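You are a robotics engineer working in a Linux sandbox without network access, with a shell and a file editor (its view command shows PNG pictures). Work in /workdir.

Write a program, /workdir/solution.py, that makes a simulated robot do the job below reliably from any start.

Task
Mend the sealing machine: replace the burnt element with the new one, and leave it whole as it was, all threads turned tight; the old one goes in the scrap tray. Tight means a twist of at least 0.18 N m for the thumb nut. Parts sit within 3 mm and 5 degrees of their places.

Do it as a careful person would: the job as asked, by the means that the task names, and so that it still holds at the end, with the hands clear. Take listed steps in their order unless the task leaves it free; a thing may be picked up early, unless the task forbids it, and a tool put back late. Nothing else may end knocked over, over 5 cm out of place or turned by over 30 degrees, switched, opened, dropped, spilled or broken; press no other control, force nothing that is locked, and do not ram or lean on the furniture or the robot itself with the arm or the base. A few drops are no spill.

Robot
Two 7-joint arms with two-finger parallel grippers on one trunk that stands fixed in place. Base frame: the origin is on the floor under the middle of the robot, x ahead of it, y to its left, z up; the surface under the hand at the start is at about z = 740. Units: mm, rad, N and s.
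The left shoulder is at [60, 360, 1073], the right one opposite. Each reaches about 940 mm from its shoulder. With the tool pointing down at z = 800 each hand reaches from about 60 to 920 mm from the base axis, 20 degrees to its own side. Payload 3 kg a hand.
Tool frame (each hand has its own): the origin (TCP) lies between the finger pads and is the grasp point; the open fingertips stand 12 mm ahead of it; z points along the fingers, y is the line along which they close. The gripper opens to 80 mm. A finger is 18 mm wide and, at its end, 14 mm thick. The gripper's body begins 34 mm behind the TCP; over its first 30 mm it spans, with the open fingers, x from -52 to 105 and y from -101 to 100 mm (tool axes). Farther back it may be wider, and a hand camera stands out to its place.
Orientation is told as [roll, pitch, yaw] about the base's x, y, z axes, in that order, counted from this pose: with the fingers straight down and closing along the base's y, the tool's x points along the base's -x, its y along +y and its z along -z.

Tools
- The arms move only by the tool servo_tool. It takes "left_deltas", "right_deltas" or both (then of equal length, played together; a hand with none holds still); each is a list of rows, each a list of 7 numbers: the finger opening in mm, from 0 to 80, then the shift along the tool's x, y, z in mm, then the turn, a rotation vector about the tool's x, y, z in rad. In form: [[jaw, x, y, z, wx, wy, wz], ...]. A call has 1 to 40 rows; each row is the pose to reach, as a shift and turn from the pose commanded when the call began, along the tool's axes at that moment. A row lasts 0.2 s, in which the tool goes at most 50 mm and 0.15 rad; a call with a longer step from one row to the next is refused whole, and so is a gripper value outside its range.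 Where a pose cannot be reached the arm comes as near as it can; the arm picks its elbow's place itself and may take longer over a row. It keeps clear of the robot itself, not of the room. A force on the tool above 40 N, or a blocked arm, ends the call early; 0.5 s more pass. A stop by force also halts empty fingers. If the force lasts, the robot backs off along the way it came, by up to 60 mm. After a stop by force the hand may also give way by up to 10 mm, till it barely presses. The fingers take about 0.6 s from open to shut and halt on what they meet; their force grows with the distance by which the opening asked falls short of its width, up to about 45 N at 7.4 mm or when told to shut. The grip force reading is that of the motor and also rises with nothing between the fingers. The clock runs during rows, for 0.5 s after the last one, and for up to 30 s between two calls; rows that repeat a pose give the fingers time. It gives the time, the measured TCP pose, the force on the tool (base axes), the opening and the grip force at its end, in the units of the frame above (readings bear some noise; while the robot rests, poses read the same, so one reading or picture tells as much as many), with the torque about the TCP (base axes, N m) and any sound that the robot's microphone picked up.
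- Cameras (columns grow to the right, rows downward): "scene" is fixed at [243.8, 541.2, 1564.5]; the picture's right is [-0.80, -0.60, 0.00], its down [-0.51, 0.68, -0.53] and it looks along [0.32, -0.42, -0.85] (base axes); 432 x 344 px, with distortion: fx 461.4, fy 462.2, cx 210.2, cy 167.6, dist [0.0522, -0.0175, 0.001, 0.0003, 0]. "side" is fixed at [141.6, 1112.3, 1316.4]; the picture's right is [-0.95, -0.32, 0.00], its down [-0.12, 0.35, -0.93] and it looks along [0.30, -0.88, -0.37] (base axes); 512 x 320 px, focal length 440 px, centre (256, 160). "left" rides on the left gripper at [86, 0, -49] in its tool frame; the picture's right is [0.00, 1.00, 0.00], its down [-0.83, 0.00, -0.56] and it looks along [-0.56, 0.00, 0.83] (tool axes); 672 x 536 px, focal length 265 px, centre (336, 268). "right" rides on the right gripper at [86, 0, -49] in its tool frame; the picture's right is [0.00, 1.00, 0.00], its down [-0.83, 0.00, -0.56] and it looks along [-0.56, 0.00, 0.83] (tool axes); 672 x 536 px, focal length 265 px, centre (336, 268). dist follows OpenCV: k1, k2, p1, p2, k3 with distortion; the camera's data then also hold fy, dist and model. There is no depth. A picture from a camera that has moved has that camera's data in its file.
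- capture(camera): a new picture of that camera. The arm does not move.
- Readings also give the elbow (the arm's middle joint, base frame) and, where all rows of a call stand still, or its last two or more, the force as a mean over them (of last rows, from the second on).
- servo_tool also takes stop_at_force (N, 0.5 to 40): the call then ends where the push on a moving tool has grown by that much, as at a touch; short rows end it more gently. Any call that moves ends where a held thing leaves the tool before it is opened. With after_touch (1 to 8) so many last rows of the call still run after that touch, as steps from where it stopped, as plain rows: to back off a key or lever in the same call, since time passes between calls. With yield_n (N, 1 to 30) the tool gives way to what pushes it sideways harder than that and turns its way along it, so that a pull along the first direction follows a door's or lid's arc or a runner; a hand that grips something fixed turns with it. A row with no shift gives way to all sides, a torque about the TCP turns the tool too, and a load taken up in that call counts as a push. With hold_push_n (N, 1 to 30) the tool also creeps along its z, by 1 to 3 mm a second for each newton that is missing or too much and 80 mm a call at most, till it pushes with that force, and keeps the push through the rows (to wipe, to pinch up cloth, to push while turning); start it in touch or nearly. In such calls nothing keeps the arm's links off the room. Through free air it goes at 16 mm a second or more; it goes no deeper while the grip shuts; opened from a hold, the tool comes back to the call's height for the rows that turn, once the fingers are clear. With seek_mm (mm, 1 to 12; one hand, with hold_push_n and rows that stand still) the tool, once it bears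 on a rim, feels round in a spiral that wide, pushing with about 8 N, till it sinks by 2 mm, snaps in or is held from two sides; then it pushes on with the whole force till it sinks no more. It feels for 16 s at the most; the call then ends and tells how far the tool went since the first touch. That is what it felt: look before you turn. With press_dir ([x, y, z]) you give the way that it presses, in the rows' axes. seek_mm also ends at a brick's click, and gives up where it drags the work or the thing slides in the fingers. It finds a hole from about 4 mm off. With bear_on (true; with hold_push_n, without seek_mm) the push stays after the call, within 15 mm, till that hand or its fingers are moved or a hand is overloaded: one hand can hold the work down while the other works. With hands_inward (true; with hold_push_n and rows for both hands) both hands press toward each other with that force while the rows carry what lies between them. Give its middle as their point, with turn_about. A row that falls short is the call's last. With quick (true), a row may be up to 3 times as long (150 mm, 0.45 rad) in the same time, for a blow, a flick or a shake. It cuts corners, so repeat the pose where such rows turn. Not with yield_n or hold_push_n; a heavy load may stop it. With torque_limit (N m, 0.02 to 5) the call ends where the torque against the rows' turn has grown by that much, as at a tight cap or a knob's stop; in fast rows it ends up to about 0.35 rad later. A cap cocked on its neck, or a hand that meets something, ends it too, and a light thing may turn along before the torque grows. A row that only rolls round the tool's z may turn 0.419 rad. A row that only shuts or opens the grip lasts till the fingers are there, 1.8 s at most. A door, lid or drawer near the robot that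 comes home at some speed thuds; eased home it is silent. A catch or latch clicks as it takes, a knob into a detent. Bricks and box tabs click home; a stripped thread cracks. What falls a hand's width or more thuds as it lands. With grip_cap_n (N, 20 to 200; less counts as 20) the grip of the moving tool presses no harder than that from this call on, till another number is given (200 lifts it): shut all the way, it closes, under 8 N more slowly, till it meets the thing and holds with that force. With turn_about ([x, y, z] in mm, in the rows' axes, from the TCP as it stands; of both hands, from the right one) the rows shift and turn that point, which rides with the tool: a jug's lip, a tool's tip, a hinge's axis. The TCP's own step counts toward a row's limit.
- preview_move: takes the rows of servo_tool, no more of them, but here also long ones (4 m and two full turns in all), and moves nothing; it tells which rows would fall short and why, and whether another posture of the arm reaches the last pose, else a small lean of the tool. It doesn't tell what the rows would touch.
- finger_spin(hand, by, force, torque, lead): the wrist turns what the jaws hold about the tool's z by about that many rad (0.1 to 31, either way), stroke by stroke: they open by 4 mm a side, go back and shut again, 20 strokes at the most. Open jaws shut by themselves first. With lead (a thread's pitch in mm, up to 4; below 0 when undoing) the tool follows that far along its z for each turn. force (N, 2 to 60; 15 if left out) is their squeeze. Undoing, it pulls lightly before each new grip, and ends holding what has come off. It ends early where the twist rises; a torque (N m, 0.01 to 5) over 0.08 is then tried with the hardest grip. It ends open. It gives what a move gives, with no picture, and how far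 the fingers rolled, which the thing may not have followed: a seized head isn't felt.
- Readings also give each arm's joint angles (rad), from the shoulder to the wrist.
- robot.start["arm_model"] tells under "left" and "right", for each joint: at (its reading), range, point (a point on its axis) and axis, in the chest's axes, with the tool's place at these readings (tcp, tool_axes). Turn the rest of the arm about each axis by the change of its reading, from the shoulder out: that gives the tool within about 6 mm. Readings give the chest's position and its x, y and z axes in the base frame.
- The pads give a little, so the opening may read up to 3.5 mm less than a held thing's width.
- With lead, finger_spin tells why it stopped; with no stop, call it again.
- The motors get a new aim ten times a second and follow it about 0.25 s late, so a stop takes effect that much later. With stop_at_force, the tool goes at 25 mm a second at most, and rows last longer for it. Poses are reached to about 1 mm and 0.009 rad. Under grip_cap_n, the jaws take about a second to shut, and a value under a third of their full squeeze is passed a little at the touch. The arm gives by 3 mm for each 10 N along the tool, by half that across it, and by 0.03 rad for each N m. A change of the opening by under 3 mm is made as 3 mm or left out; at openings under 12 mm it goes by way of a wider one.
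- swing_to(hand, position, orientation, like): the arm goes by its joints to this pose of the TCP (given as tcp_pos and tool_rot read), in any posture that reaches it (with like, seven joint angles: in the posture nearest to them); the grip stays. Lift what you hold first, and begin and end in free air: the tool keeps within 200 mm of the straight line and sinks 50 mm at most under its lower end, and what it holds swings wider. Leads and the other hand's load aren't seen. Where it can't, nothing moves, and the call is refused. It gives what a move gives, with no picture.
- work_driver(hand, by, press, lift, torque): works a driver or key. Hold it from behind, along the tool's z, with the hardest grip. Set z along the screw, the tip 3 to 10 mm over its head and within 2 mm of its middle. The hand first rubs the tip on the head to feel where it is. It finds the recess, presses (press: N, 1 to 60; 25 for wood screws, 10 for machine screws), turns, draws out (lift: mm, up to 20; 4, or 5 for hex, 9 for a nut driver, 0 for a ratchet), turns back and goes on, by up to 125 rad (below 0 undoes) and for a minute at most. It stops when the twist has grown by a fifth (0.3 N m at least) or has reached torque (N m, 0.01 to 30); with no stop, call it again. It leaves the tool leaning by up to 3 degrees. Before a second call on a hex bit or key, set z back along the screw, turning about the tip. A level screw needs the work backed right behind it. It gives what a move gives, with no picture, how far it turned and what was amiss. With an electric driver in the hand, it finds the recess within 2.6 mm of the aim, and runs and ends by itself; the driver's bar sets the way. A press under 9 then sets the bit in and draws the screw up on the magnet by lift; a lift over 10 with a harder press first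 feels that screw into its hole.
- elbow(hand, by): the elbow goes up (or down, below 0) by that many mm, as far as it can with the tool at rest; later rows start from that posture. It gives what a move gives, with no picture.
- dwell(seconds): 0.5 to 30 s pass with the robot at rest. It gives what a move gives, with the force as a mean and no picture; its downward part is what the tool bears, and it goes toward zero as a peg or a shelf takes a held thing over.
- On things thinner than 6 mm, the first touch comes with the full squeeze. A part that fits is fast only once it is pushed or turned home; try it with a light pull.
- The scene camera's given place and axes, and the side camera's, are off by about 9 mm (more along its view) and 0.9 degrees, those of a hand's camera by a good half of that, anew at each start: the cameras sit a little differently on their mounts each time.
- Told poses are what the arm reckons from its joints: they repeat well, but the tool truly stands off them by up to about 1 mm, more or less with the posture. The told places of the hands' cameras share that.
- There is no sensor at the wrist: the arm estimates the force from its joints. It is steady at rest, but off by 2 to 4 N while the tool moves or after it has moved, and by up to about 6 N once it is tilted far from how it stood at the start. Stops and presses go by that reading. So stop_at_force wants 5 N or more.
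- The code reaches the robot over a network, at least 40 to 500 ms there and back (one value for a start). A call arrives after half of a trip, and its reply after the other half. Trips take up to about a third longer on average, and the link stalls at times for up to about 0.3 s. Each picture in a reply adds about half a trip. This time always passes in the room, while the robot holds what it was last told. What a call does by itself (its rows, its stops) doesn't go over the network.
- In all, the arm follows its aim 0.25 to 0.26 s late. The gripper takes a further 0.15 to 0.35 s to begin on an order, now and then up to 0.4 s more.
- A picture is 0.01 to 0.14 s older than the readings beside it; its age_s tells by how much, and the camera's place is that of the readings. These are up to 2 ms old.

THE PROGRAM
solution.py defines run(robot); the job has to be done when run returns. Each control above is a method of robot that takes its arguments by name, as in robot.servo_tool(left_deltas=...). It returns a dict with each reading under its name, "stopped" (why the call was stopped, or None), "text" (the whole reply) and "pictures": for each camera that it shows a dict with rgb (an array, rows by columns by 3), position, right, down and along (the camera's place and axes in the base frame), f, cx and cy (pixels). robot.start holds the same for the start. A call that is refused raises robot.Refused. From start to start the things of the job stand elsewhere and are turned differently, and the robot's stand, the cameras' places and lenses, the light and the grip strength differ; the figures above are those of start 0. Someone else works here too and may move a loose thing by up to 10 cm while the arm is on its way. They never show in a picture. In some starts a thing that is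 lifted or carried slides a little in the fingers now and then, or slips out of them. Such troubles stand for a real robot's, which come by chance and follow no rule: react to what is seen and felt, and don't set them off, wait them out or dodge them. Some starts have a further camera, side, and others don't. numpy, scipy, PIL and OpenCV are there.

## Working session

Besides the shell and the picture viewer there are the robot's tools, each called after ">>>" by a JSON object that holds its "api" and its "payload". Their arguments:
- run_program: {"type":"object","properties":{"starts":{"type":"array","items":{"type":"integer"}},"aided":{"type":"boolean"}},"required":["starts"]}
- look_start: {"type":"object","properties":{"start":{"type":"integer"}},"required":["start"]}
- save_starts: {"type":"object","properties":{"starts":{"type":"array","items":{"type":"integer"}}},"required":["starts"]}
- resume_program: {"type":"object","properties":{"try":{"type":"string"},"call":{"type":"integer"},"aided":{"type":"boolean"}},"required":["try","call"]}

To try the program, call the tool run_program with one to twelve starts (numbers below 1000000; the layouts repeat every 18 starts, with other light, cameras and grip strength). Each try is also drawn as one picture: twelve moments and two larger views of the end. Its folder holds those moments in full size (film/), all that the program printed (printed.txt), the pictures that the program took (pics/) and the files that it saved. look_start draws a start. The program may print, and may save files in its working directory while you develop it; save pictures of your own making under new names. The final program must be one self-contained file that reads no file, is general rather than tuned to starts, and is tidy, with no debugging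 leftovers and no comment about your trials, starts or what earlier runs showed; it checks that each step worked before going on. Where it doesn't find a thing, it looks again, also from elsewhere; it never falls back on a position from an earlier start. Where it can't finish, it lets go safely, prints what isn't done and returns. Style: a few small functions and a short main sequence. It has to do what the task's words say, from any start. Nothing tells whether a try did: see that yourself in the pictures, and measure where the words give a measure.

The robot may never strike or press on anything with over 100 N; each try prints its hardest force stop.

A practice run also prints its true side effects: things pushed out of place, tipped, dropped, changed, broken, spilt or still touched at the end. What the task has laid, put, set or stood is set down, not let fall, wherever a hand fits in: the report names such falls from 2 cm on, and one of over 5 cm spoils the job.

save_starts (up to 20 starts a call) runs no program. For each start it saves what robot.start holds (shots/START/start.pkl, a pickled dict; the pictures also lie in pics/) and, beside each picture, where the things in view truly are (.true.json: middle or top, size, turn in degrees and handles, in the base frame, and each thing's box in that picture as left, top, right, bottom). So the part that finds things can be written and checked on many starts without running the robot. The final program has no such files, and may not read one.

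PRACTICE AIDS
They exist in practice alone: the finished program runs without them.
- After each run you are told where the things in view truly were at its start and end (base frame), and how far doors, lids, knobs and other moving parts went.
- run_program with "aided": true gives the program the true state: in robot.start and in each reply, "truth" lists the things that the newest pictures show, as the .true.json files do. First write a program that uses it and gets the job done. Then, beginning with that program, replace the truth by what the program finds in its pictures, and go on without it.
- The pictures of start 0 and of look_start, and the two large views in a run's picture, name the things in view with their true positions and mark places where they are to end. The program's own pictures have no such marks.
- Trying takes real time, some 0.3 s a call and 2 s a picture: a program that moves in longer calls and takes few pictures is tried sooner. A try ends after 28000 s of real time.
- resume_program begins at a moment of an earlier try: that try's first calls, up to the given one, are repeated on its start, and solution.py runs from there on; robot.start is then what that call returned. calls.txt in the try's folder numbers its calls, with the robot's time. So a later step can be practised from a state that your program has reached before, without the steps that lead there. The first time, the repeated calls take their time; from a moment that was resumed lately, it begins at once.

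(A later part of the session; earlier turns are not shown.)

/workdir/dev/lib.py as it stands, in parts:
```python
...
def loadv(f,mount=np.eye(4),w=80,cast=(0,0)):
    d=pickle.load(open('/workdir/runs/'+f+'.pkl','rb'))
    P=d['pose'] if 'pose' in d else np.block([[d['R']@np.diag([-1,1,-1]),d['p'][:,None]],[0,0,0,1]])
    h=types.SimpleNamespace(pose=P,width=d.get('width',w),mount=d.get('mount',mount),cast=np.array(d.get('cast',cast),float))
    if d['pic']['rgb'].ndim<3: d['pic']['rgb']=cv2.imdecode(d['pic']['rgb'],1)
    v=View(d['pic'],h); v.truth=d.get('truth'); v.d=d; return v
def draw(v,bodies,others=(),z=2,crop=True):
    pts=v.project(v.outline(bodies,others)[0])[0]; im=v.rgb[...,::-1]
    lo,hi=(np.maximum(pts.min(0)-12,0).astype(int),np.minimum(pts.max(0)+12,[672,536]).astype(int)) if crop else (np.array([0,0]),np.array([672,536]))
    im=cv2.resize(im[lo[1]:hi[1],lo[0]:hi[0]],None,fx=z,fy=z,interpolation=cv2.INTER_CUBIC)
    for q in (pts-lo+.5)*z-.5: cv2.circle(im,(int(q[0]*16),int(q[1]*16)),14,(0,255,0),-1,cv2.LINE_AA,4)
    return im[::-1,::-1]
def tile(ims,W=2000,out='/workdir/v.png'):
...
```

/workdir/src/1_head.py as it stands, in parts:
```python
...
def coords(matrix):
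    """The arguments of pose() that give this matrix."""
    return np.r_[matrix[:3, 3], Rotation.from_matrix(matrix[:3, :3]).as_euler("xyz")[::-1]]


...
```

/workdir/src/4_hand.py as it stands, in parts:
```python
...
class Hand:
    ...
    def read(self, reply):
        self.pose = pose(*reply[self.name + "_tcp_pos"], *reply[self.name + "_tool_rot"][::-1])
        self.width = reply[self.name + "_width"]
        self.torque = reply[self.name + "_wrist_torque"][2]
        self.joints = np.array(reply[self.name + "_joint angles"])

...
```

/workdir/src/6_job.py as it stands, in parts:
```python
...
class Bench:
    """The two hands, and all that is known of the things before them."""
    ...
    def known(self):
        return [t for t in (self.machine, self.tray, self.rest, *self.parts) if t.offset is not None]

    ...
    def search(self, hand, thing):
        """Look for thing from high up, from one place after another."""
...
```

>>> {"api": "run_program", "payload": {"starts": [0], "aided": true}}

```text
start 0: the program ran to its end; ended at 869 s after 410 calls; force stops 0; side effects: mend frame on the floor; picture: runs/018_start0/film.png
truly, at the start (base frame, mm): sealing machine middle [559.0, 18.0, 795.0], turned -116.0 degrees; new element middle [471.0, 330.0, 760.0], turned -15.0 degrees; tape cover middle [574.0, 33.0, 804.0], turned -116.0 degrees; clamp frame middle [574.0, 33.0, 805.0], turned -116.0 degrees; press arm middle [568.0, 22.0, 834.0], turned -116.0 degrees; thumb nut middle [626.0, 138.0, 809.0], turned -116.0 degrees; thumb nut middle [522.0, -71.0, 809.0], turned -116.0 degrees; burnt element middle [574.0, 33.0, 802.0], turned -116.0 degrees; scrap tray top [545.0, -248.0, 744.0], turned 90.0 degrees;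 spares rest middle [471.0, 330.0, 748.0], turned -105.0 degrees; scrap tray middle [545.0, -248.0, 752.0], turned -90.0 degrees; leaflet middle [834.0, 22.0, 873.0], turned -89.0 degrees
truly, at the end (base frame, mm): sealing machine middle [559.0, 19.0, 795.0], turned -117.0 degrees; new element middle [574.0, 34.0, 802.0], turned 63.0 degrees; tape cover middle [574.0, 33.0, 804.0], turned -117.0 degrees; clamp frame middle [75.0, 323.0, 57.0], turned -21.0 degrees; press arm middle [599.0, -393.0, 763.0], turned -174.0 degrees; thumb nut middle [417.0, 226.0, 746.0], turned 13.0 degrees; thumb nut middle [748.0, -294.0, 746.0], turned 124.0 degrees; burnt element middle [554.0, -245.0, 748.0], turned -179.0 degrees; scrap tray top [545.0, -248.0, 744.0], turned 90.0 degrees; spares rest middle [471.0, 330.0, 748.0], turned -105.0 degrees; scrap tray middle [545.0, -248.0, 752.0], turned -90.0 degrees
Trying again: the press arm is not where it was.
Trying again: the press arm is not where it was.
Trying again: the machine is not where it was.
Trying again: the clamp frame does not go down.
Trying again: the machine is not where it was.
Trying again: the machine is not where it was.
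Stopped: the clamp frame does not go down. Not done: refit the clamp frame, refit the thumb nut, refit the thumb nut, refit the press arm
```

```bash
cd /workdir; cat > dev/lg.py <<'E'
import sys,re
run=sys.argv[1]; mode=sys.argv[2] if len(sys.argv)>2 else 'f'; a=int(sys.argv[3]) if len(sys.argv)>3 else 0; b=int(sys.argv[4]) if len(sys.argv)>4 else 10**9
c=0
for l in open(f'/workdir/runs/{run}/log.txt'):
    l=l.rstrip(); m=re.search(r'\bc(\d+)\b',l)
    if m: c=int(m[1])
    if not a<=c<=b: continue
    if l.startswith('  c'):
        if mode!='a' and not (' X ' in l or 'stop_at' in l): continue
        l=re.sub(r"[\[\],{}']",'',l); l=re.sub(r'stops so far.*?(stopped|$)',r'\1',l); l=l.replace('stop_at_force:','saf').replace('grip_cap_n:','cap').replace('torque_limit:','tl'); l=re.sub(r' ey -?\d+','',l)[:190]
    if l.startswith('LOOK') and mode!='a': continue
    if mode=='s' and ('FIT' in l or l.startswith('  c')): continue
    print(l.replace('FIT ','').replace('   ',' '))
E
python3 dev/lg.py 018_start0 f 27 215
```

```text
 v10 machine s20 q0.63 at 572.4 34.9 792.8 | -2024 -12 10  d -2.1 -2.7 -5.2 | 4 -12 10
 v8 machine s20 q0.56 at 571.8 34.6 793.3 | -2030 1 -5  d 0.6 -0.4 -4.7 | -7 1 -5
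 v9 machine s20 q0.61 at 573.9 31.8 792.6 | -2027 3 -14  d 2.1 2.7 -5.4 | -4 3 -14
 v10 machine s20 q0.63 at 572.4 35.0 792.8 | -2023 -13 11  d -0.0 0.0 -5.2 | 0 -13 11
 v8 machine s2 q0.56 at 573.2 33.6 798.0 | -2032 0 -1  d -0.2 0.0 0.0 | -2 0 -1
 v9 machine s2 q0.59 at 573.0 33.1 797.7 | -2030 -0 -3  d 0.3 0.1 -0.3 | 1 -0 -3
 v10 machine s2 q0.64 at 573.0 33.3 798.1 | -2029 -3 1  d 0.2 -0.0 0.1 | 1 -3 1
 v11 scrap tray s20 q0.88 at 542.9 -250.2 739.8 | 9 6 -5  d 2.9 -1.2 -0.2 | 9 6 -5
 v11 scrap tray s20 q0.88 at 543.0 -250.2 739.7 | 9 6 -5  d -27.0 -1.2 -0.3 | 9 6 -5
 v11 scrap tray s20 q0.87 at 542.8 -250.2 739.9 | 9 7 -5  d 32.8 -1.2 -0.1 | 9 7 -5
== park press arm c33 t71 cpu16
== take press arm c34 t71 cpu16
 v13 machine s20 q0.48 at 573.4 34.1 798.2 | -2032 0 7  d -1.0 -0.1 0.2 | -2 0 7
 v13 machine s20 q0.12 at 569.3 25.9 798.1 | 1111 1 -7  d 18.5 -0.1 0.1 | 11 1 -7
 v13 machine s20 q0.60 at 573.2 33.6 798.4 | -2031 0 1  d 12.5 -0.3 0.4 | 11 0 1
 v13 machine s20 q0.11 at 575.0 34.9 793.3 | 1115 -14 -15  d -4.5 -1.3 -4.7 | 15 -14 -15
 v13 machine s20 q0.12 at 595.3 78.4 798.0 | -2031 1 7  d -3.9 -0.7 0.0 | 11 1 7
 v13 machine s20 q0.10 at 591.0 74.3 803.4 | 1084 1 1  d 7.1 3.4 5.4 | -16 1 1
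 v13 machine s20 q0.15 at 601.8 92.5 794.5 | -2033 6 -15  d 11.4 -2.4 -3.5 | 9 6 -15
 v13 machine s3 q0.95 at 573.3 33.8 798.0 | -2031 -0 -0  d -0.2 0.0 0.0 | -0 -0 -0
 v13 press arm s4 q0.81 at 573.5 34.7 810.3 | 1110 -5 2  d 0.9 0.3 -0.7 | -1 -5 2
  c40 t85 r n12 saf 8 570.9 30.2 835.6 1.113 0.0 0.0 w 52.0 F 1.3 -0.1 0.7 Tz -0.07 j3 0.171
 v14 machine s3 q0.93 at 573.4 33.7 798.2 | -2032 0 0  d 0.1 0.0 0.2 | -1 0 0
 v14 press arm s4 q0.30 at 573.9 34.3 812.0 | 1111 -3 2  d -0.1 -0.4 1.7 | 1 3 0
!! TROUBLE take the press arm is not where it was
 -> take machine -0.9 -0.3 12.3 | 3141 -5 2
!! TROUBLE park the press arm is not where it was
 -> park machine -0.9 -0.3 12.3 | 3141 -5 2
== park press arm c41 t85 cpu20
== take press arm c46 t94 cpu20
 v16 machine s20 q0.55 at 573.3 34.1 797.9 | -2031 -1 0  d -0.4 -0.2 -0.1 | 1 -1 0
 v16 machine s20 q0.14 at 569.5 26.7 797.9 | 1111 1 -9  d 19.3 0.1 -0.1 | 11 1 -9
 v16 machine s20 q0.38 at 573.2 33.9 797.9 | -2031 -1 0  d 12.2 -0.5 -0.1 | 11 -1 0
 v16 machine s20 q0.15 at 580.6 49.7 791.8 | 1127 3 3  d 11.3 0.4 -6.2 | 27 3 3
 v16 machine s20 q0.52 at 573.3 34.2 797.9 | -2031 -2 0  d 45.4 -0.2 -0.1 | 11 -2 0
 v16 machine s20 q0.11 at 584.3 55.9 801.1 | 1122 9 21  d -15.1 -0.3 3.1 | 22 9 21
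 v16 machine s20 q0.10 at 608.7 104.9 798.7 | -2036 9 13  d -0.1 -0.6 0.7 | 5 9 13
 v16 machine s3 q0.85 at 573.4 34.1 798.0 | -2031 -0 -0  d -0.0 0.0 -0.0 | -0 -0 -0
 v16 press arm s4 q0.74 at 573.1 35.8 813.9 | 1105 27 3  d 0.6 0.7 3.7 | -5 32 1
  c52 t108 r n12 saf 8 571.6 31.8 839.7 1.1 0.0 0.002 w 52.0 F 0.8 -0.3 1.3 Tz 0.01 j3 0.161
 v17 machine s3 q0.89 at 573.2 34.0 798.1 | -2032 0 0  d 0.2 -0.0 0.1 | -1 0 0
 v17 press arm s4 q0.44 at 574.3 35.2 811.5 | 1108 3 4  d 0.2 -1.4 -2.4 | 4 -24 1
!! TROUBLE take the press arm is not where it was
 -> take machine -1.4 -1.0 15.9 | 3136 27 3
!! TROUBLE park the press arm is not where it was
 -> park machine -1.4 -1.0 15.9 | 3136 27 3
== park press arm c53 t108 cpu23
== take press arm c58 t116 cpu24
 v19 machine s20 q0.61 at 573.1 33.7 798.2 | -2031 0 1  d 0.3 0.1 0.2 | 1 0 1
 v19 machine s3 q0.79 at 573.3 33.8 798.0 | -2031 0 -0  d -0.2 0.1 -0.0 | -0 0 -0
 v19 press arm s4 q0.78 at 573.3 36.2 813.9 | 1105 27 5  d 0.8 0.1 -0.0 | 0 0 2
  c64 t128 r n12 saf 8 571.5 31.6 839.4 1.108 0.007 -0.002 w 52.0 F -0.9 0.6 -0.5 Tz -0.01 j3 0.173
 v20 machine s3 q0.94 at 573.3 34.0 798.0 | -2031 -0 0  d -0.2 -0.0 0.0 | -1 -0 0
 v20 press arm s4 q0.58 at 575.1 36.1 811.9 | 1108 5 6  d 0.6 -1.7 -2.0 | 4 -22 1
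 v21 press arm s8 q0.94 at 575.0 36.4 870.9 | 1110 4 -3  d 0.3 -0.0 -3.7 | 2 -3 0
 -> take right 5.3 -0.0 -28.7 | 2 -3 0
 v22 press arm s8 q0.95 at 613.9 -393.1 871.8 | 113 -3 -6  d -0.0 -0.0 -0.1 | -0 2 -0
  c80 t157 r n18 saf 6 609.8 -392.4 767.7 0.112 0.0 0.007 w 32.0 F -0.2 0.9 -1.5 Tz 0.03 j3 0.028 X stopped in row 17 (right hand): the force on the tool changed by as much as was asked; the
 v23 press arm s4 q0.90 at 613.9 -392.4 735.4 | 120 -32 -0  d -1.0 -0.2 -4.6 | 2 -32 -0
 -> park None 613.9 -392.4 735.4 | 120 -32 -0
== park thumb nut c83 t161 cpu25
== take thumb nut c88 t168 cpu26
 v25 machine s20 q0.60 at 572.9 33.5 798.6 | -2032 0 -2  d 0.6 -0.2 0.6 | -0 0 -2
 v25 machine s20 q0.37 at 555.3 -1.9 798.5 | 1110 0 3  d 0.8 -0.2 0.5 | 10 0 3
 v25 machine s20 q0.60 at 572.9 33.5 798.6 | -2032 0 -2  d -0.8 -0.7 0.6 | 10 0 -2
 v25 machine s20 q0.27 at 536.5 -39.9 798.5 | 1110 0 3  d -8.1 -0.3 0.5 | 10 0 3
 v25 machine s20 q0.60 at 572.9 33.6 798.7 | -2032 0 -1  d -34.3 -0.9 0.7 | 10 0 -1
 v25 machine s20 q0.27 at 527.3 -58.3 798.5 | 1110 0 2  d 4.9 -0.3 0.5 | 10 0 2
 v25 machine s20 q0.30 at 550.5 -11.7 798.6 | -2032 0 -3  d -17.4 -0.6 0.6 | 10 0 -3
 v25 machine s3 q0.53 at 572.9 33.6 798.2 | -2031 -1 -0  d 0.0 -0.0 0.2 | 0 -1 -0
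 v25 thumb nut s4 q0.77 at 521.2 -70.8 801.5 | 1111 -3 -0  d 0.5 -0.0 -1.5 | 0 -3 -0
  c94 t182 r n12 saf 8 521.4 -71.1 823.4 1.109 0.0 0.0 w 45.1 F 1.5 -0.7 0.3 Tz 0.21 j3 -0.065
 v26 machine s3 q0.48 at 572.8 33.3 798.2 | -2032 -1 -0  d 0.3 0.0 0.2 | -0 -1 -0
 v26 thumb nut s4 q0.82 at 521.2 -70.5 802.7 | 1110 -34 -0  d 0.7 0.1 1.2 | -1 -32 -0
  c110 t292 r n6 saf 12 520.8 -70.6 826.6 1.705 -0.007 -0.002 w 24.6 F -1.6 2.4 -1.4 Tz -0.2 j3 0.047
 v27 thumb nut s8 q0.73 at 520.3 -69.7 884.9 | 1704 -12 -5  d -0.0 0.1 -1.1 | 0 -6 -1
 -> take right -0.0 0.1 -15.6 | 0 -6 -1
 v28 thumb nut s8 q0.69 at 747.1 -294.3 884.8 | 1408 -19 -0  d -0.3 -0.2 0.4 | -0 -15 -0
  c120 t311 r n19 saf 6 748.1 -293.3 755.6 1.414 0.019 0.002 w 24.6 F 1.2 0.2 0.7 Tz -0.06 j3 -0.068 X stopped in row 16 (right hand): the force on the tool changed by as much as was asked; 
 v29 thumb nut s4 q0.67 at 747.5 -294.1 741.5 | 1411 -3 -0  d 0.2 0.7 1.5 | 0 -3 -0
 -> park None 747.5 -294.1 741.5 | 1411 -3 -0
== park thumb nut c123 t315 cpu31
== take thumb nut c127 t322 cpu32
 v31 machine s20 q0.77 at 573.1 34.0 798.1 | -2033 2 -5  d -0.8 0.0 0.1 | -2 2 -5
 v31 machine s3 q0.85 at 573.1 34.1 798.1 | -2033 0 0  d -0.1 -0.1 0.1 | 0 0 0
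 v31 thumb nut s4 q0.87 at 625.1 138.3 801.9 | -2034 3 -0  d 0.5 0.1 -1.1 | -1 3 -0
  c134 t337 l n12 saf 8 625.1 138.1 824.2 -2.033 0.0 0.0 w 45.1 F -0.5 0.2 2.1 Tz -0.17 j3 0.049
 v32 machine s3 q0.63 at 573.0 34.6 797.9 | -2037 0 -0  d -0.4 -0.3 -0.1 | -3 0 -0
 v32 thumb nut s4 q0.82 at 625.2 138.2 803.0 | -2037 -5 -0  d 0.4 0.0 1.2 | 1 -8 -0
  c152 t442 l n6 saf 12 625.3 138.6 826.7 -1.445 -0.001 0.005 w 24.6 F -1.2 1.4 0.2 Tz -0.26 j3 -0.08
 v33 thumb nut s8 q0.87 at 624.8 138.4 885.5 | -1445 -3 5  d -0.3 -0.2 -0.3 | 0 -1 -0
 -> take left -0.3 -0.2 -14.8 | 0 -1 -0
 v34 thumb nut s8 q0.93 at 416.1 226.4 885.9 | -1178 -8 2  d -0.1 -0.0 0.1 | -0 -6 -0
  c165 t463 l n18 saf 6 417.0 226.5 755.7 -1.18 0.009 -0.002 w 24.6 F -0.1 2.7 1.6 Tz -0.18 j3 -0.016 X stopped in row 13 (left hand): the force on the tool changed by as much as was asked; 
 v35 thumb nut s4 q0.98 at 416.9 226.3 739.4 | -1182 1 -0  d 0.2 -0.3 -0.6 | 0 1 -0
 -> park None 416.9 226.3 739.4 | -1182 1 -0
== park clamp frame c168 t467 cpu33
== take clamp frame c172 t473 cpu34
 v37 machine s20 q0.82 at 572.5 34.0 798.4 | -2037 1 -14  d 0.8 -0.2 0.4 | -1 1 -14
 v37 machine s3 q0.95 at 572.5 33.9 798.2 | -2033 1 -0  d 0.0 0.1 0.2 | 4 1 -0
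 v37 clamp frame s4 q0.85 at 572.4 34.0 800.4 | -2041 -1 -11  d -0.1 -0.1 0.4 | -7 -1 -11
  c179 t488 l n12 saf 8 585.1 59.1 814.3 -2.035 0.0 0.0 w 67.6 F -1.4 3.0 0.2 Tz -0.13 j3 0.117
 v38 machine s3 q0.85 at 572.6 34.0 798.0 | -2034 2 -1  d -0.1 0.1 0.0 | -1 2 -1
 v38 clamp frame s4 q0.75 at 572.5 33.5 800.4 | -2041 -2 -8  d 0.5 0.2 -0.0 | 1 -1 4
 v39 clamp frame s8 q0.65 at 572.3 33.9 886.1 | -2035 -3 -6  d -0.7 -0.2 0.3 | -1 -4 -5
 -> take left 27.3 -0.2 -13.7 | -1 -4 -5
 v40 clamp frame s8 q0.67 at 513.0 421.4 885.5 | -403 2 -7  d 0.3 -0.0 -0.0 | -1 5 -1
  c201 t523 l n19 saf 6 487.0 432.3 754.8 -0.4 -0.002 0.003 w 47.6 F -0.9 1.8 3.5 Tz -0.11 j3 -0.068 X stopped in row 14 (left hand): the force on the tool changed by as much as was asked; t
 v41 clamp frame s4 q0.85 at 512.2 421.7 740.8 | -402 5 -4  d -0.9 0.4 0.8 | -1 5 -4
 -> park None 512.2 421.7 740.8 | -402 5 -4
== park tape cover c204 t527 cpu36
== take tape cover c207 t531 cpu37
 v43 machine s20 q0.84 at 572.7 34.1 798.4 | -2034 1 -1  d -0.1 -0.0 0.4 | 0 1 -1
 v43 machine s3 q0.89 at 572.8 34.1 798.2 | -2033 1 -0  d -0.1 0.1 0.2 | 1 1 -0
 v43 tape cover s4 q0.97 at 572.5 34.0 798.5 | -2037 2 1  d 0.3 -0.2 0.5 | -4 2 1
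  c214 t546 l n12 saf 8 572.4 34.0 814.2 -2.033 0.002 0.0 w 40.9 F -0.3 0.1 3.0 Tz -0.11 j3 0.093
 v44 machine s3 q0.93 at 572.5 34.2 798.2 | -2034 1 -1  d 0.1 -0.3 0.2 | -1 1 -1
 v44 tape cover s4 q0.82 at 572.3 34.0 798.5 | -2037 1 3  d -0.0 0.1 -0.1 | 1 -1 2
```

```bash
cd /workdir; python3 dev/lg.py 018_start0 f 216 335 | grep -v "s20 q0.[0-3]"; python3 dev/lg.py 018_start0 a 350 382 | grep -v "s20 q0.[0-3]"
```

```text
 v45 tape cover s8 q0.78 at 572.2 34.7 884.7 | -2040 -1 3  d -0.3 -0.2 0.3 | 1 -3 3
 -> take left -0.3 -0.2 -15.7 | 1 -3 3
 v46 tape cover s8 q0.75 at 461.2 562.1 883.7 | -270 -5 -4  d -0.1 -0.0 0.1 | 0 -0 -2
  c231 t575 l n18 saf 6 463.3 561.4 756.6 -0.276 0.004 0.0 w 20.7 F -3.2 2.2 3.1 Tz -0.1 j3 -0.08 X stopped in row 15 (left hand): the force on the tool changed by as much as was asked; the 
 v47 tape cover s4 q0.88 at 463.2 561.3 740.3 | -275 3 -2  d 0.4 -0.0 0.3 | 2 3 -2
 -> park None 463.2 561.3 740.3 | -275 3 -2
== scrap burnt element c234 t580 cpu39
== take burnt element c238 t586 cpu40
 v49 machine s20 q0.78 at 572.4 33.5 798.0 | -2035 3 2  d 0.6 0.2 0.0 | -1 3 2
 v49 machine s3 q0.83 at 572.7 33.9 798.0 | -2035 0 -0  d -0.4 0.0 0.0 | 0 0 -0
 v49 new element s4 q0.72 at 572.5 34.0 798.0 | 1102 -12 0  d -0.0 0.2 -0.0 | -4 -12 0
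  c244 t599 r n12 saf 8 602.1 92.1 813.0 1.1 0.002 -0.005 w 32.9 F 0.2 0.0 0.7 Tz 0.38 j3 0.152
 v50 machine s3 q0.79 at 572.9 33.9 798.4 | -2035 0 -1  d -0.1 0.2 0.4 | -0 0 -1
 v50 new element s4 q0.74 at 573.0 34.1 797.4 | 1103 -8 0  d 0.3 -0.2 -0.6 | 1 4 0
 v51 new element s8 q0.88 at 572.9 36.4 884.4 | 1104 12 3  d 2.2 -0.2 -0.7 | 4 15 0
 -> take right -62.8 -0.2 -15.2 | 4 15 0
 v52 scrap tray s20 q0.52 at 544.4 -249.3 739.7 | 4 6 -5  d 1.4 0.9 -0.0 | -5 0 -0
 v52 scrap tray s20 q0.66 at 543.4 -245.8 740.4 | 14 1 6  d -2.6 3.2 0.4 | 14 1 6
 v52 scrap tray s20 q0.50 at 565.1 -249.0 739.9 | 7 1 -0  d -10.9 -0.0 -0.1 | 7 1 -0
 v52 scrap tray s4 q0.70 at 542.0 -245.3 741.8 | 14 -4 15  d -1.4 0.5 1.3 | 0 -5 9
 v53 new element s8 q0.85 at 553.1 -245.5 885.2 | 17 10 -3  d -1.2 0.1 0.3 | -2 -4 -0
  c265 t632 r n18 saf 6 618.7 -244.4 759.3 0.015 -0.005 0.001 w 13.1 F 0.2 1.3 2.0 Tz 0.01 j3 0.079 X stopped in row 16 (right hand): the force on the tool changed by as much as was asked; t
 v54 new element s4 q0.71 at 554.2 -245.7 745.3 | 18 16 -0  d 0.2 -0.6 1.3 | 4 16 -0
 -> scrap None 554.2 -245.7 745.3 | 18 16 -0
== refit new element c268 t637 cpu42
== take new element c272 t643 cpu43
 v56 new element s20 q0.87 at 470.6 330.6 756.4 | 2878 2 0  d -0.6 -0.1 0.2 | 3 0 1
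 v56 new element s4 q0.87 at 470.6 330.6 756.8 | 2878 4 1  d -0.0 0.0 0.4 | 0 3 1
  c279 t660 l n12 saf 8 481.9 326.7 771.4 2.88 0.0 -0.005 w 33.8 F -3.3 0.2 2.0 Tz -0.24 j3 -0.035
 v57 new element s4 q0.83 at 470.6 330.8 756.9 | 2877 1 2  d 0.1 -0.2 0.1 | -1 -3 1
 v58 new element s8 q0.79 at 470.7 331.1 885.8 | 2882 3 2  d -0.7 -0.3 0.2 | 0 1 0
 -> take left 11.3 -0.3 -14.3 | 0 1 0
 v59 machine s20 q0.85 at 572.6 34.7 798.7 | -2034 3 -6  d -0.7 -0.6 0.7 | 2 3 -6
 v59 machine s3 q0.81 at 572.8 34.7 798.2 | -2034 1 -0  d -0.0 0.2 0.2 | -0 1 -0
 v59 new element s8 q0.82 at 519.8 60.2 884.5 | -2029 2 -3  d 0.1 0.1 -0.2 | 2 -1 -0
 v60 new element s8 q0.84 at 572.9 33.7 812.1 | -2028 7 2  d -0.1 -0.0 0.2 | 0 0 -0
 v60 machine s3 q0.88 at 572.7 34.2 798.1 | -2034 2 -1  d 0.5 0.1 0.1 | 0 2 -1
  c300 t693 l n21 saf 6 578.8 44.9 813.1 -2.038 0.005 0.002 w 13.1 F -0.2 1.1 3.2 Tz -0.18 j3 0.047 X stopped in row 18 (left hand): the force on the tool changed by as much as was asked; th
 v61 machine s3 q0.82 at 572.7 34.2 798.3 | -2034 1 -1  d 0.0 0.0 0.3 | 0 1 -1
 v61 new element s4 q0.85 at 573.2 34.5 798.9 | -2036 6 0  d -0.5 0.3 0.9 | -2 6 0
 -> refit machine -0.5 0.3 0.9 | -2 6 0
== refit tape cover c303 t696 cpu45
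== take tape cover c308 t706 cpu46
 v63 tape cover s20 q0.80 at 462.9 561.2 740.3 | -274 2 -3  d -0.2 -0.2 0.0 | 0 -2 -1
 v63 tape cover s4 q0.79 at 462.9 561.2 740.1 | -275 -4 -4  d -0.0 0.0 -0.2 | -0 -6 -2
  c316 t720 l n12 saf 8 463.0 560.3 756.3 -0.278 -0.003 -0.003 w 40.9 F -1.2 0.3 3.2 Tz -0.22 j3 -0.133
 v64 tape cover s4 q0.73 at 463.0 561.1 741.0 | -276 1 -4  d 0.1 -0.0 0.9 | -1 5 1
 v65 tape cover s8 q0.71 at 462.5 561.1 885.2 | -274 0 -3  d -0.2 -0.2 1.1 | 3 5 1
 -> take left -0.2 -0.2 -14.9 | 3 5 1
 v66 machine s20 q0.69 at 572.7 34.9 798.6 | -2033 4 -3  d -0.7 -0.3 0.6 | 0 4 -3
 v66 machine s3 q0.86 at 572.9 34.9 798.3 | -2034 1 -0  d -0.1 0.2 0.3 | -0 1 -0
 v66 tape cover s8 q0.77 at 517.4 60.1 884.4 | -2037 2 3  d 0.2 -0.0 -0.2 | 0 -5 3
 v67 tape cover s8 q0.79 at 571.8 33.8 809.6 | -2028 0 3  d 0.2 -0.0 0.1 | 0 2 -1
 v67 machine s3 q0.95 at 572.6 34.2 798.0 | -2034 1 -1  d 0.7 -0.0 0.0 | 0 1 -1
  c335 t752 l n19 saf 6 573.2 33.9 814.0 -2.04 -0.002 -0.002 w 20.5 F -0.7 0.5 1.9 Tz -0.12 j3 0.028 X stopped in row 17 (left hand): the force on the tool changed by as much as was asked; t
  c350 t778 l n2 cap 200 486.6 432.7 754.3 -0.403 -0.005 -0.002 w 47.6 F -0.5 0.8 2.5 Tz -0.18 j3 0.005
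  c351 t781 l n12  486.6 432.5 773.3 -0.403 -0.003 -0.002 w 47.6 F -2.2 1.6 0.3 Tz -0.22 j3 0.005
  c352 t784 l n11  486.6 433.0 899.4 -0.403 -0.003 -0.002 w 47.4 F -1.6 1.1 -0.4 Tz -0.33 j3 0.007
LOOK v72 c353 left 486.8 433.0 899.2 | -403 -5 -2
 v72 clamp frame s8 q0.76 at 512.0 422.1 882.0 | -401 63 -4  d -0.6 -0.1 -3.3 | 2 68 -3
 -> take left 27.4 -0.1 -17.3 | 2 68 -3
  c354 t786 l n6  429.6 299.8 900.5 -0.408 0.003 0.0 w 47.4 F -3.4 0.2 0.3 Tz -0.3 j3 0.183
  c355 t789 l n15  429.8 299.9 900.3 -2.026 0.0 -0.003 w 47.4 F -2.2 0.8 0.6 Tz -0.38 j3 -0.031
  c356 t792 l n8  530.3 85.4 900.5 -2.042 -0.004 0.006 w 47.4 F -1.6 1.4 -0.7 Tz -0.27 j3 0.147
LOOK v73 c357 left 530.0 85.1 900.4 | -2041 -3 5
 v73 machine s20 q0.76 at 573.1 34.3 797.9 | -2036 0 -6  d -0.3 0.2 -0.1 | -2 0 -6
 v73 machine s3 q0.80 at 573.1 34.3 797.8 | -2035 -0 -1  d 0.0 0.0 -0.2 | 1 -0 -1
 v73 clamp frame s8 q0.72 at 517.6 60.6 883.3 | -2037 64 -2  d 0.1 0.0 0.1 | 1 -1 -5
  c358 t794 l n4  586.7 60.3 899.8 -2.042 0.002 0.0 w 47.4 F -1.6 1.3 1.7 Tz -0.27 j3 0.138
  c359 t796 l n9  585.1 59.9 834.5 -2.033 -0.068 0.003 w 47.4 F -1.8 -0.5 -0.1 Tz -0.29 j3 0.169
LOOK v74 c360 left 585.2 59.6 834.6 | -2033 -68 3
 v74 clamp frame s8 q0.78 at 572.4 34.0 819.2 | -2029 -4 -10  d 0.0 0.0 -0.1 | -0 -2 -5
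 v74 machine s3 q0.37 at 572.3 32.9 798.2 | -2032 1 -0  d 1.6 -0.1 0.2 | 3 1 -0
!! TROUBLE refit the machine is not where it was
 -> refit left 27.5 -0.1 -17.3 | 3 64 -13
== refit clamp frame c360 t796 cpu51
  c361 t799 l n7  585.4 59.6 900.0 -2.033 -0.068 0.003 w 47.4 F -2.2 2.0 -0.5 Tz -0.28 j3 0.194
  c362 t800 l n4  531.5 87.0 899.7 -2.033 0.002 0.002 w 47.4 F -2.3 0.9 2.4 Tz -0.2 j3 0.178
LOOK v75 c363 left 531.5 86.8 899.6 | -2032 3 1
 v75 machine s20 q0.66 at 572.2 34.2 798.9 | -2030 8 0  d 0.5 -0.8 0.9 | 5 8 0
 v75 machine s3 q0.73 at 573.1 34.4 797.8 | -2035 -0 -1  d -0.5 0.7 -0.2 | -5 -0 -1
 v75 clamp frame s8 q0.70 at 519.2 62.2 882.3 | -2029 69 -13  d -0.0 -0.0 0.1 | -0 2 -1
  c364 t802 l n4  586.6 59.2 900.3 -2.042 0.0 0.003 w 47.4 F -0.6 -0.5 0.1 Tz -0.12 j3 0.173
  c365 t805 l n9  585.0 60.5 835.1 -2.044 -0.066 0.017 w 47.4 F -1.3 -0.2 0.8 Tz -0.2 j3 0.199
LOOK v76 c366 left 584.6 60.1 834.8 | -2043 -67 17
 v76 clamp frame s8 q0.76 at 571.8 34.5 819.3 | -2038 -2 0  d 0.0 0.0 -0.1 | 0 -2 -2
 v76 machine s3 q0.76 at 571.9 32.6 798.1 | -2033 1 -0  d 2.1 -0.2 0.1 | 2 1 -0
  c367 t806 l n3  585.2 58.5 834.6 -2.033 -0.067 0.017 w 47.4 F -1.1 1.3 0.3 Tz -0.21 j3 0.197
  c368 t808 l n3  584.5 58.0 834.6 -2.042 -0.073 0.014 w 47.4 F -2.0 0.2 0.8 Tz -0.16 j3 0.204
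  c369 t809 l n3  584.5 58.0 834.2 -2.033 -0.071 0.014 w 47.4 F -3.5 0.4 0.5 Tz -0.19 j3 0.201
  c370 t810 l n3  584.5 58.0 834.2 -2.033 -0.071 0.014 w 47.4 F -3.5 0.5 0.5 Tz -0.2 j3 0.201
  c371 t812 l n25 saf 6 584.9 57.8 831.9 -2.042 -0.07 0.012 w 47.4 F -2.3 -1.2 2.3 Tz -0.2 j3 0.201 X stopped in row 6 (left hand): the force on the tool changed by as much as was asked; the
  c372 t814 l n7  584.0 58.5 851.0 -2.042 -0.068 0.014 w 47.4 F -1.5 1.7 0.6 Tz -0.41 j3 0.209
!! TROUBLE refit the clamp frame does not go down
 -> refit left 27.5 -0.1 -17.3 | 3 65 -16
== refit clamp frame c372 t814 cpu52
  c373 t816 l n6  584.6 58.1 900.1 -2.042 -0.068 0.014 w 47.4 F 0.3 1.7 0.5 Tz -0.52 j3 0.23
  c374 t817 l swing 584.4 57.8 899.7 j3 0.063
  c375 t818 l n4  530.6 84.5 900.7 -2.033 0.002 0.0 w 47.4 F -1.4 -0.2 1.1 Tz -0.38 j3 0.044
LOOK v77 c376 left 530.3 84.0 900.7 | -2033 2 -1
 v77 machine s20 q0.72 at 573.2 34.3 797.9 | -2036 1 -4  d -2.1 0.4 -0.1 | -3 1 -4
 v77 machine s3 q0.76 at 573.3 34.3 797.9 | -2036 -0 -1  d -0.0 0.0 -0.1 | -0 -0 -1
 v77 clamp frame s8 q0.73 at 517.9 59.4 883.3 | -2030 70 -18  d 0.1 -0.0 0.0 | 0 3 -1
  c377 t820 l n4  586.8 61.1 899.4 -2.033 0.002 -0.002 w 47.4 F -2.4 0.8 1.8 Tz -0.33 j3 0.044
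  c378 t823 l n9  586.0 59.6 834.5 -2.042 -0.068 0.023 w 47.4 F -1.5 -0.6 -0.4 Tz -0.38 j3 0.091
LOOK v78 c379 left 585.7 59.1 834.3 | -2041 -69 23
 v78 clamp frame s8 q0.73 at 573.0 33.5 818.9 | -2036 -1 2  d -0.1 0.0 -0.0 | 0 -0 -3
 v78 machine s3 q0.11 at 571.8 31.9 798.2 | -2033 1 -0  d 2.8 -0.2 0.2 | 3 1 -0
!! TROUBLE refit the machine is not where it was
 -> refit left 27.5 -0.0 -17.3 | 4 68 -20
== refit clamp frame c379 t823 cpu54
  c380 t825 l n7  586.2 59.2 900.5 -2.042 -0.068 0.023 w 47.4 F -0.8 0.2 -0.2 Tz -0.27 j3 0.105
  c381 t826 l n4  531.9 86.9 900.2 -2.04 0.0 -0.004 w 47.4 F -1.6 0.4 1.2 Tz -0.23 j3 0.089
LOOK v79 c382 left 531.5 86.3 900.0 | -2040 -0 -3
 v79 machine s20 q0.73 at 573.1 34.2 798.0 | -2035 1 -6  d 0.2 -0.1 -0.0 | 0 1 -6
 v79 machine s3 q0.75 at 573.1 34.2 797.8 | -2035 -0 -1  d -0.0 0.0 -0.2 | 0 -0 -1
 v79 clamp frame s8 q0.72 at 519.0 61.8 882.7 | -2037 68 -24  d 0.1 -0.0 0.0 | -0 1 -1
```

```bash
cd /workdir; cat >> dev/lib.py <<'E'
def fake():
    d={}
    for h in ('left','right'): d.update({h+'_tcp_pos':[400,0,1000],h+'_tool_rot':[0,0,0],h+'_width':80,h+'_wrist_torque':[0,0,0],h+'_joint angles':[0]*7})
    d['pictures']={h:dict(position=[0,0,0],right=[1,0,0],down=[0,1,0],along=[0,0,1]) for h in ('left','right')}
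    return types.SimpleNamespace(start=d)
def allof(b): return [b.machine,b.tray,b.rest,*b.parts]
def restore(b,st):
    who={'left':b.hands[0],'right':b.hands[1],'machine':b.machine,None:None}
    for t,(c,o) in zip(allof(b),st['things']): t.carrier=who[c]; t.offset=None if o is None else np.array(o)
    b.old.grip=np.array(st['grip'])
    for h,(m,c,br,j) in zip(b.hands,st['hands']): h.mount,h.cast,h.bracket,h.jaw=np.array(m),np.array(c),np.array(br),j
def lb(run,n):
    v=loadv(f'{run}/v{n}'); b=Bench(fake()); restore(b,v.d['state']); h=b.hands[v.d['hand']=='right']; h.pose,h.width=v.d['pose'],v.d['width']; v.hand=h; v.n=n; return b,v
def show(b,v,things,z=1,crop=False):
    return draw(v,[(t.pose,t.solids) for t in things],[(t.pose,t.solids) for t in b.known() if t not in things],z=z,crop=crop)
def c(m): return ' '.join(f'{v:.1f}' for v in coords(m)[:3]) + ' | ' + ' '.join(f'{v:.0f}' for v in coords(m)[3:] * 1e3)
E
python3 - <<'E'
exec(open('/workdir/dev/lib.py').read())
ims=[]
for n,t in ((13,'arm'),(14,'arm'),(25,'machine'),(26,'machine'),(75,'machine'),(76,'machine')):
    b,v=lb('018_start0',n); ims.append(show(b,v,[getattr(b,t)]))
tile(ims,W=2100)
E
```

```text
(no output)
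```

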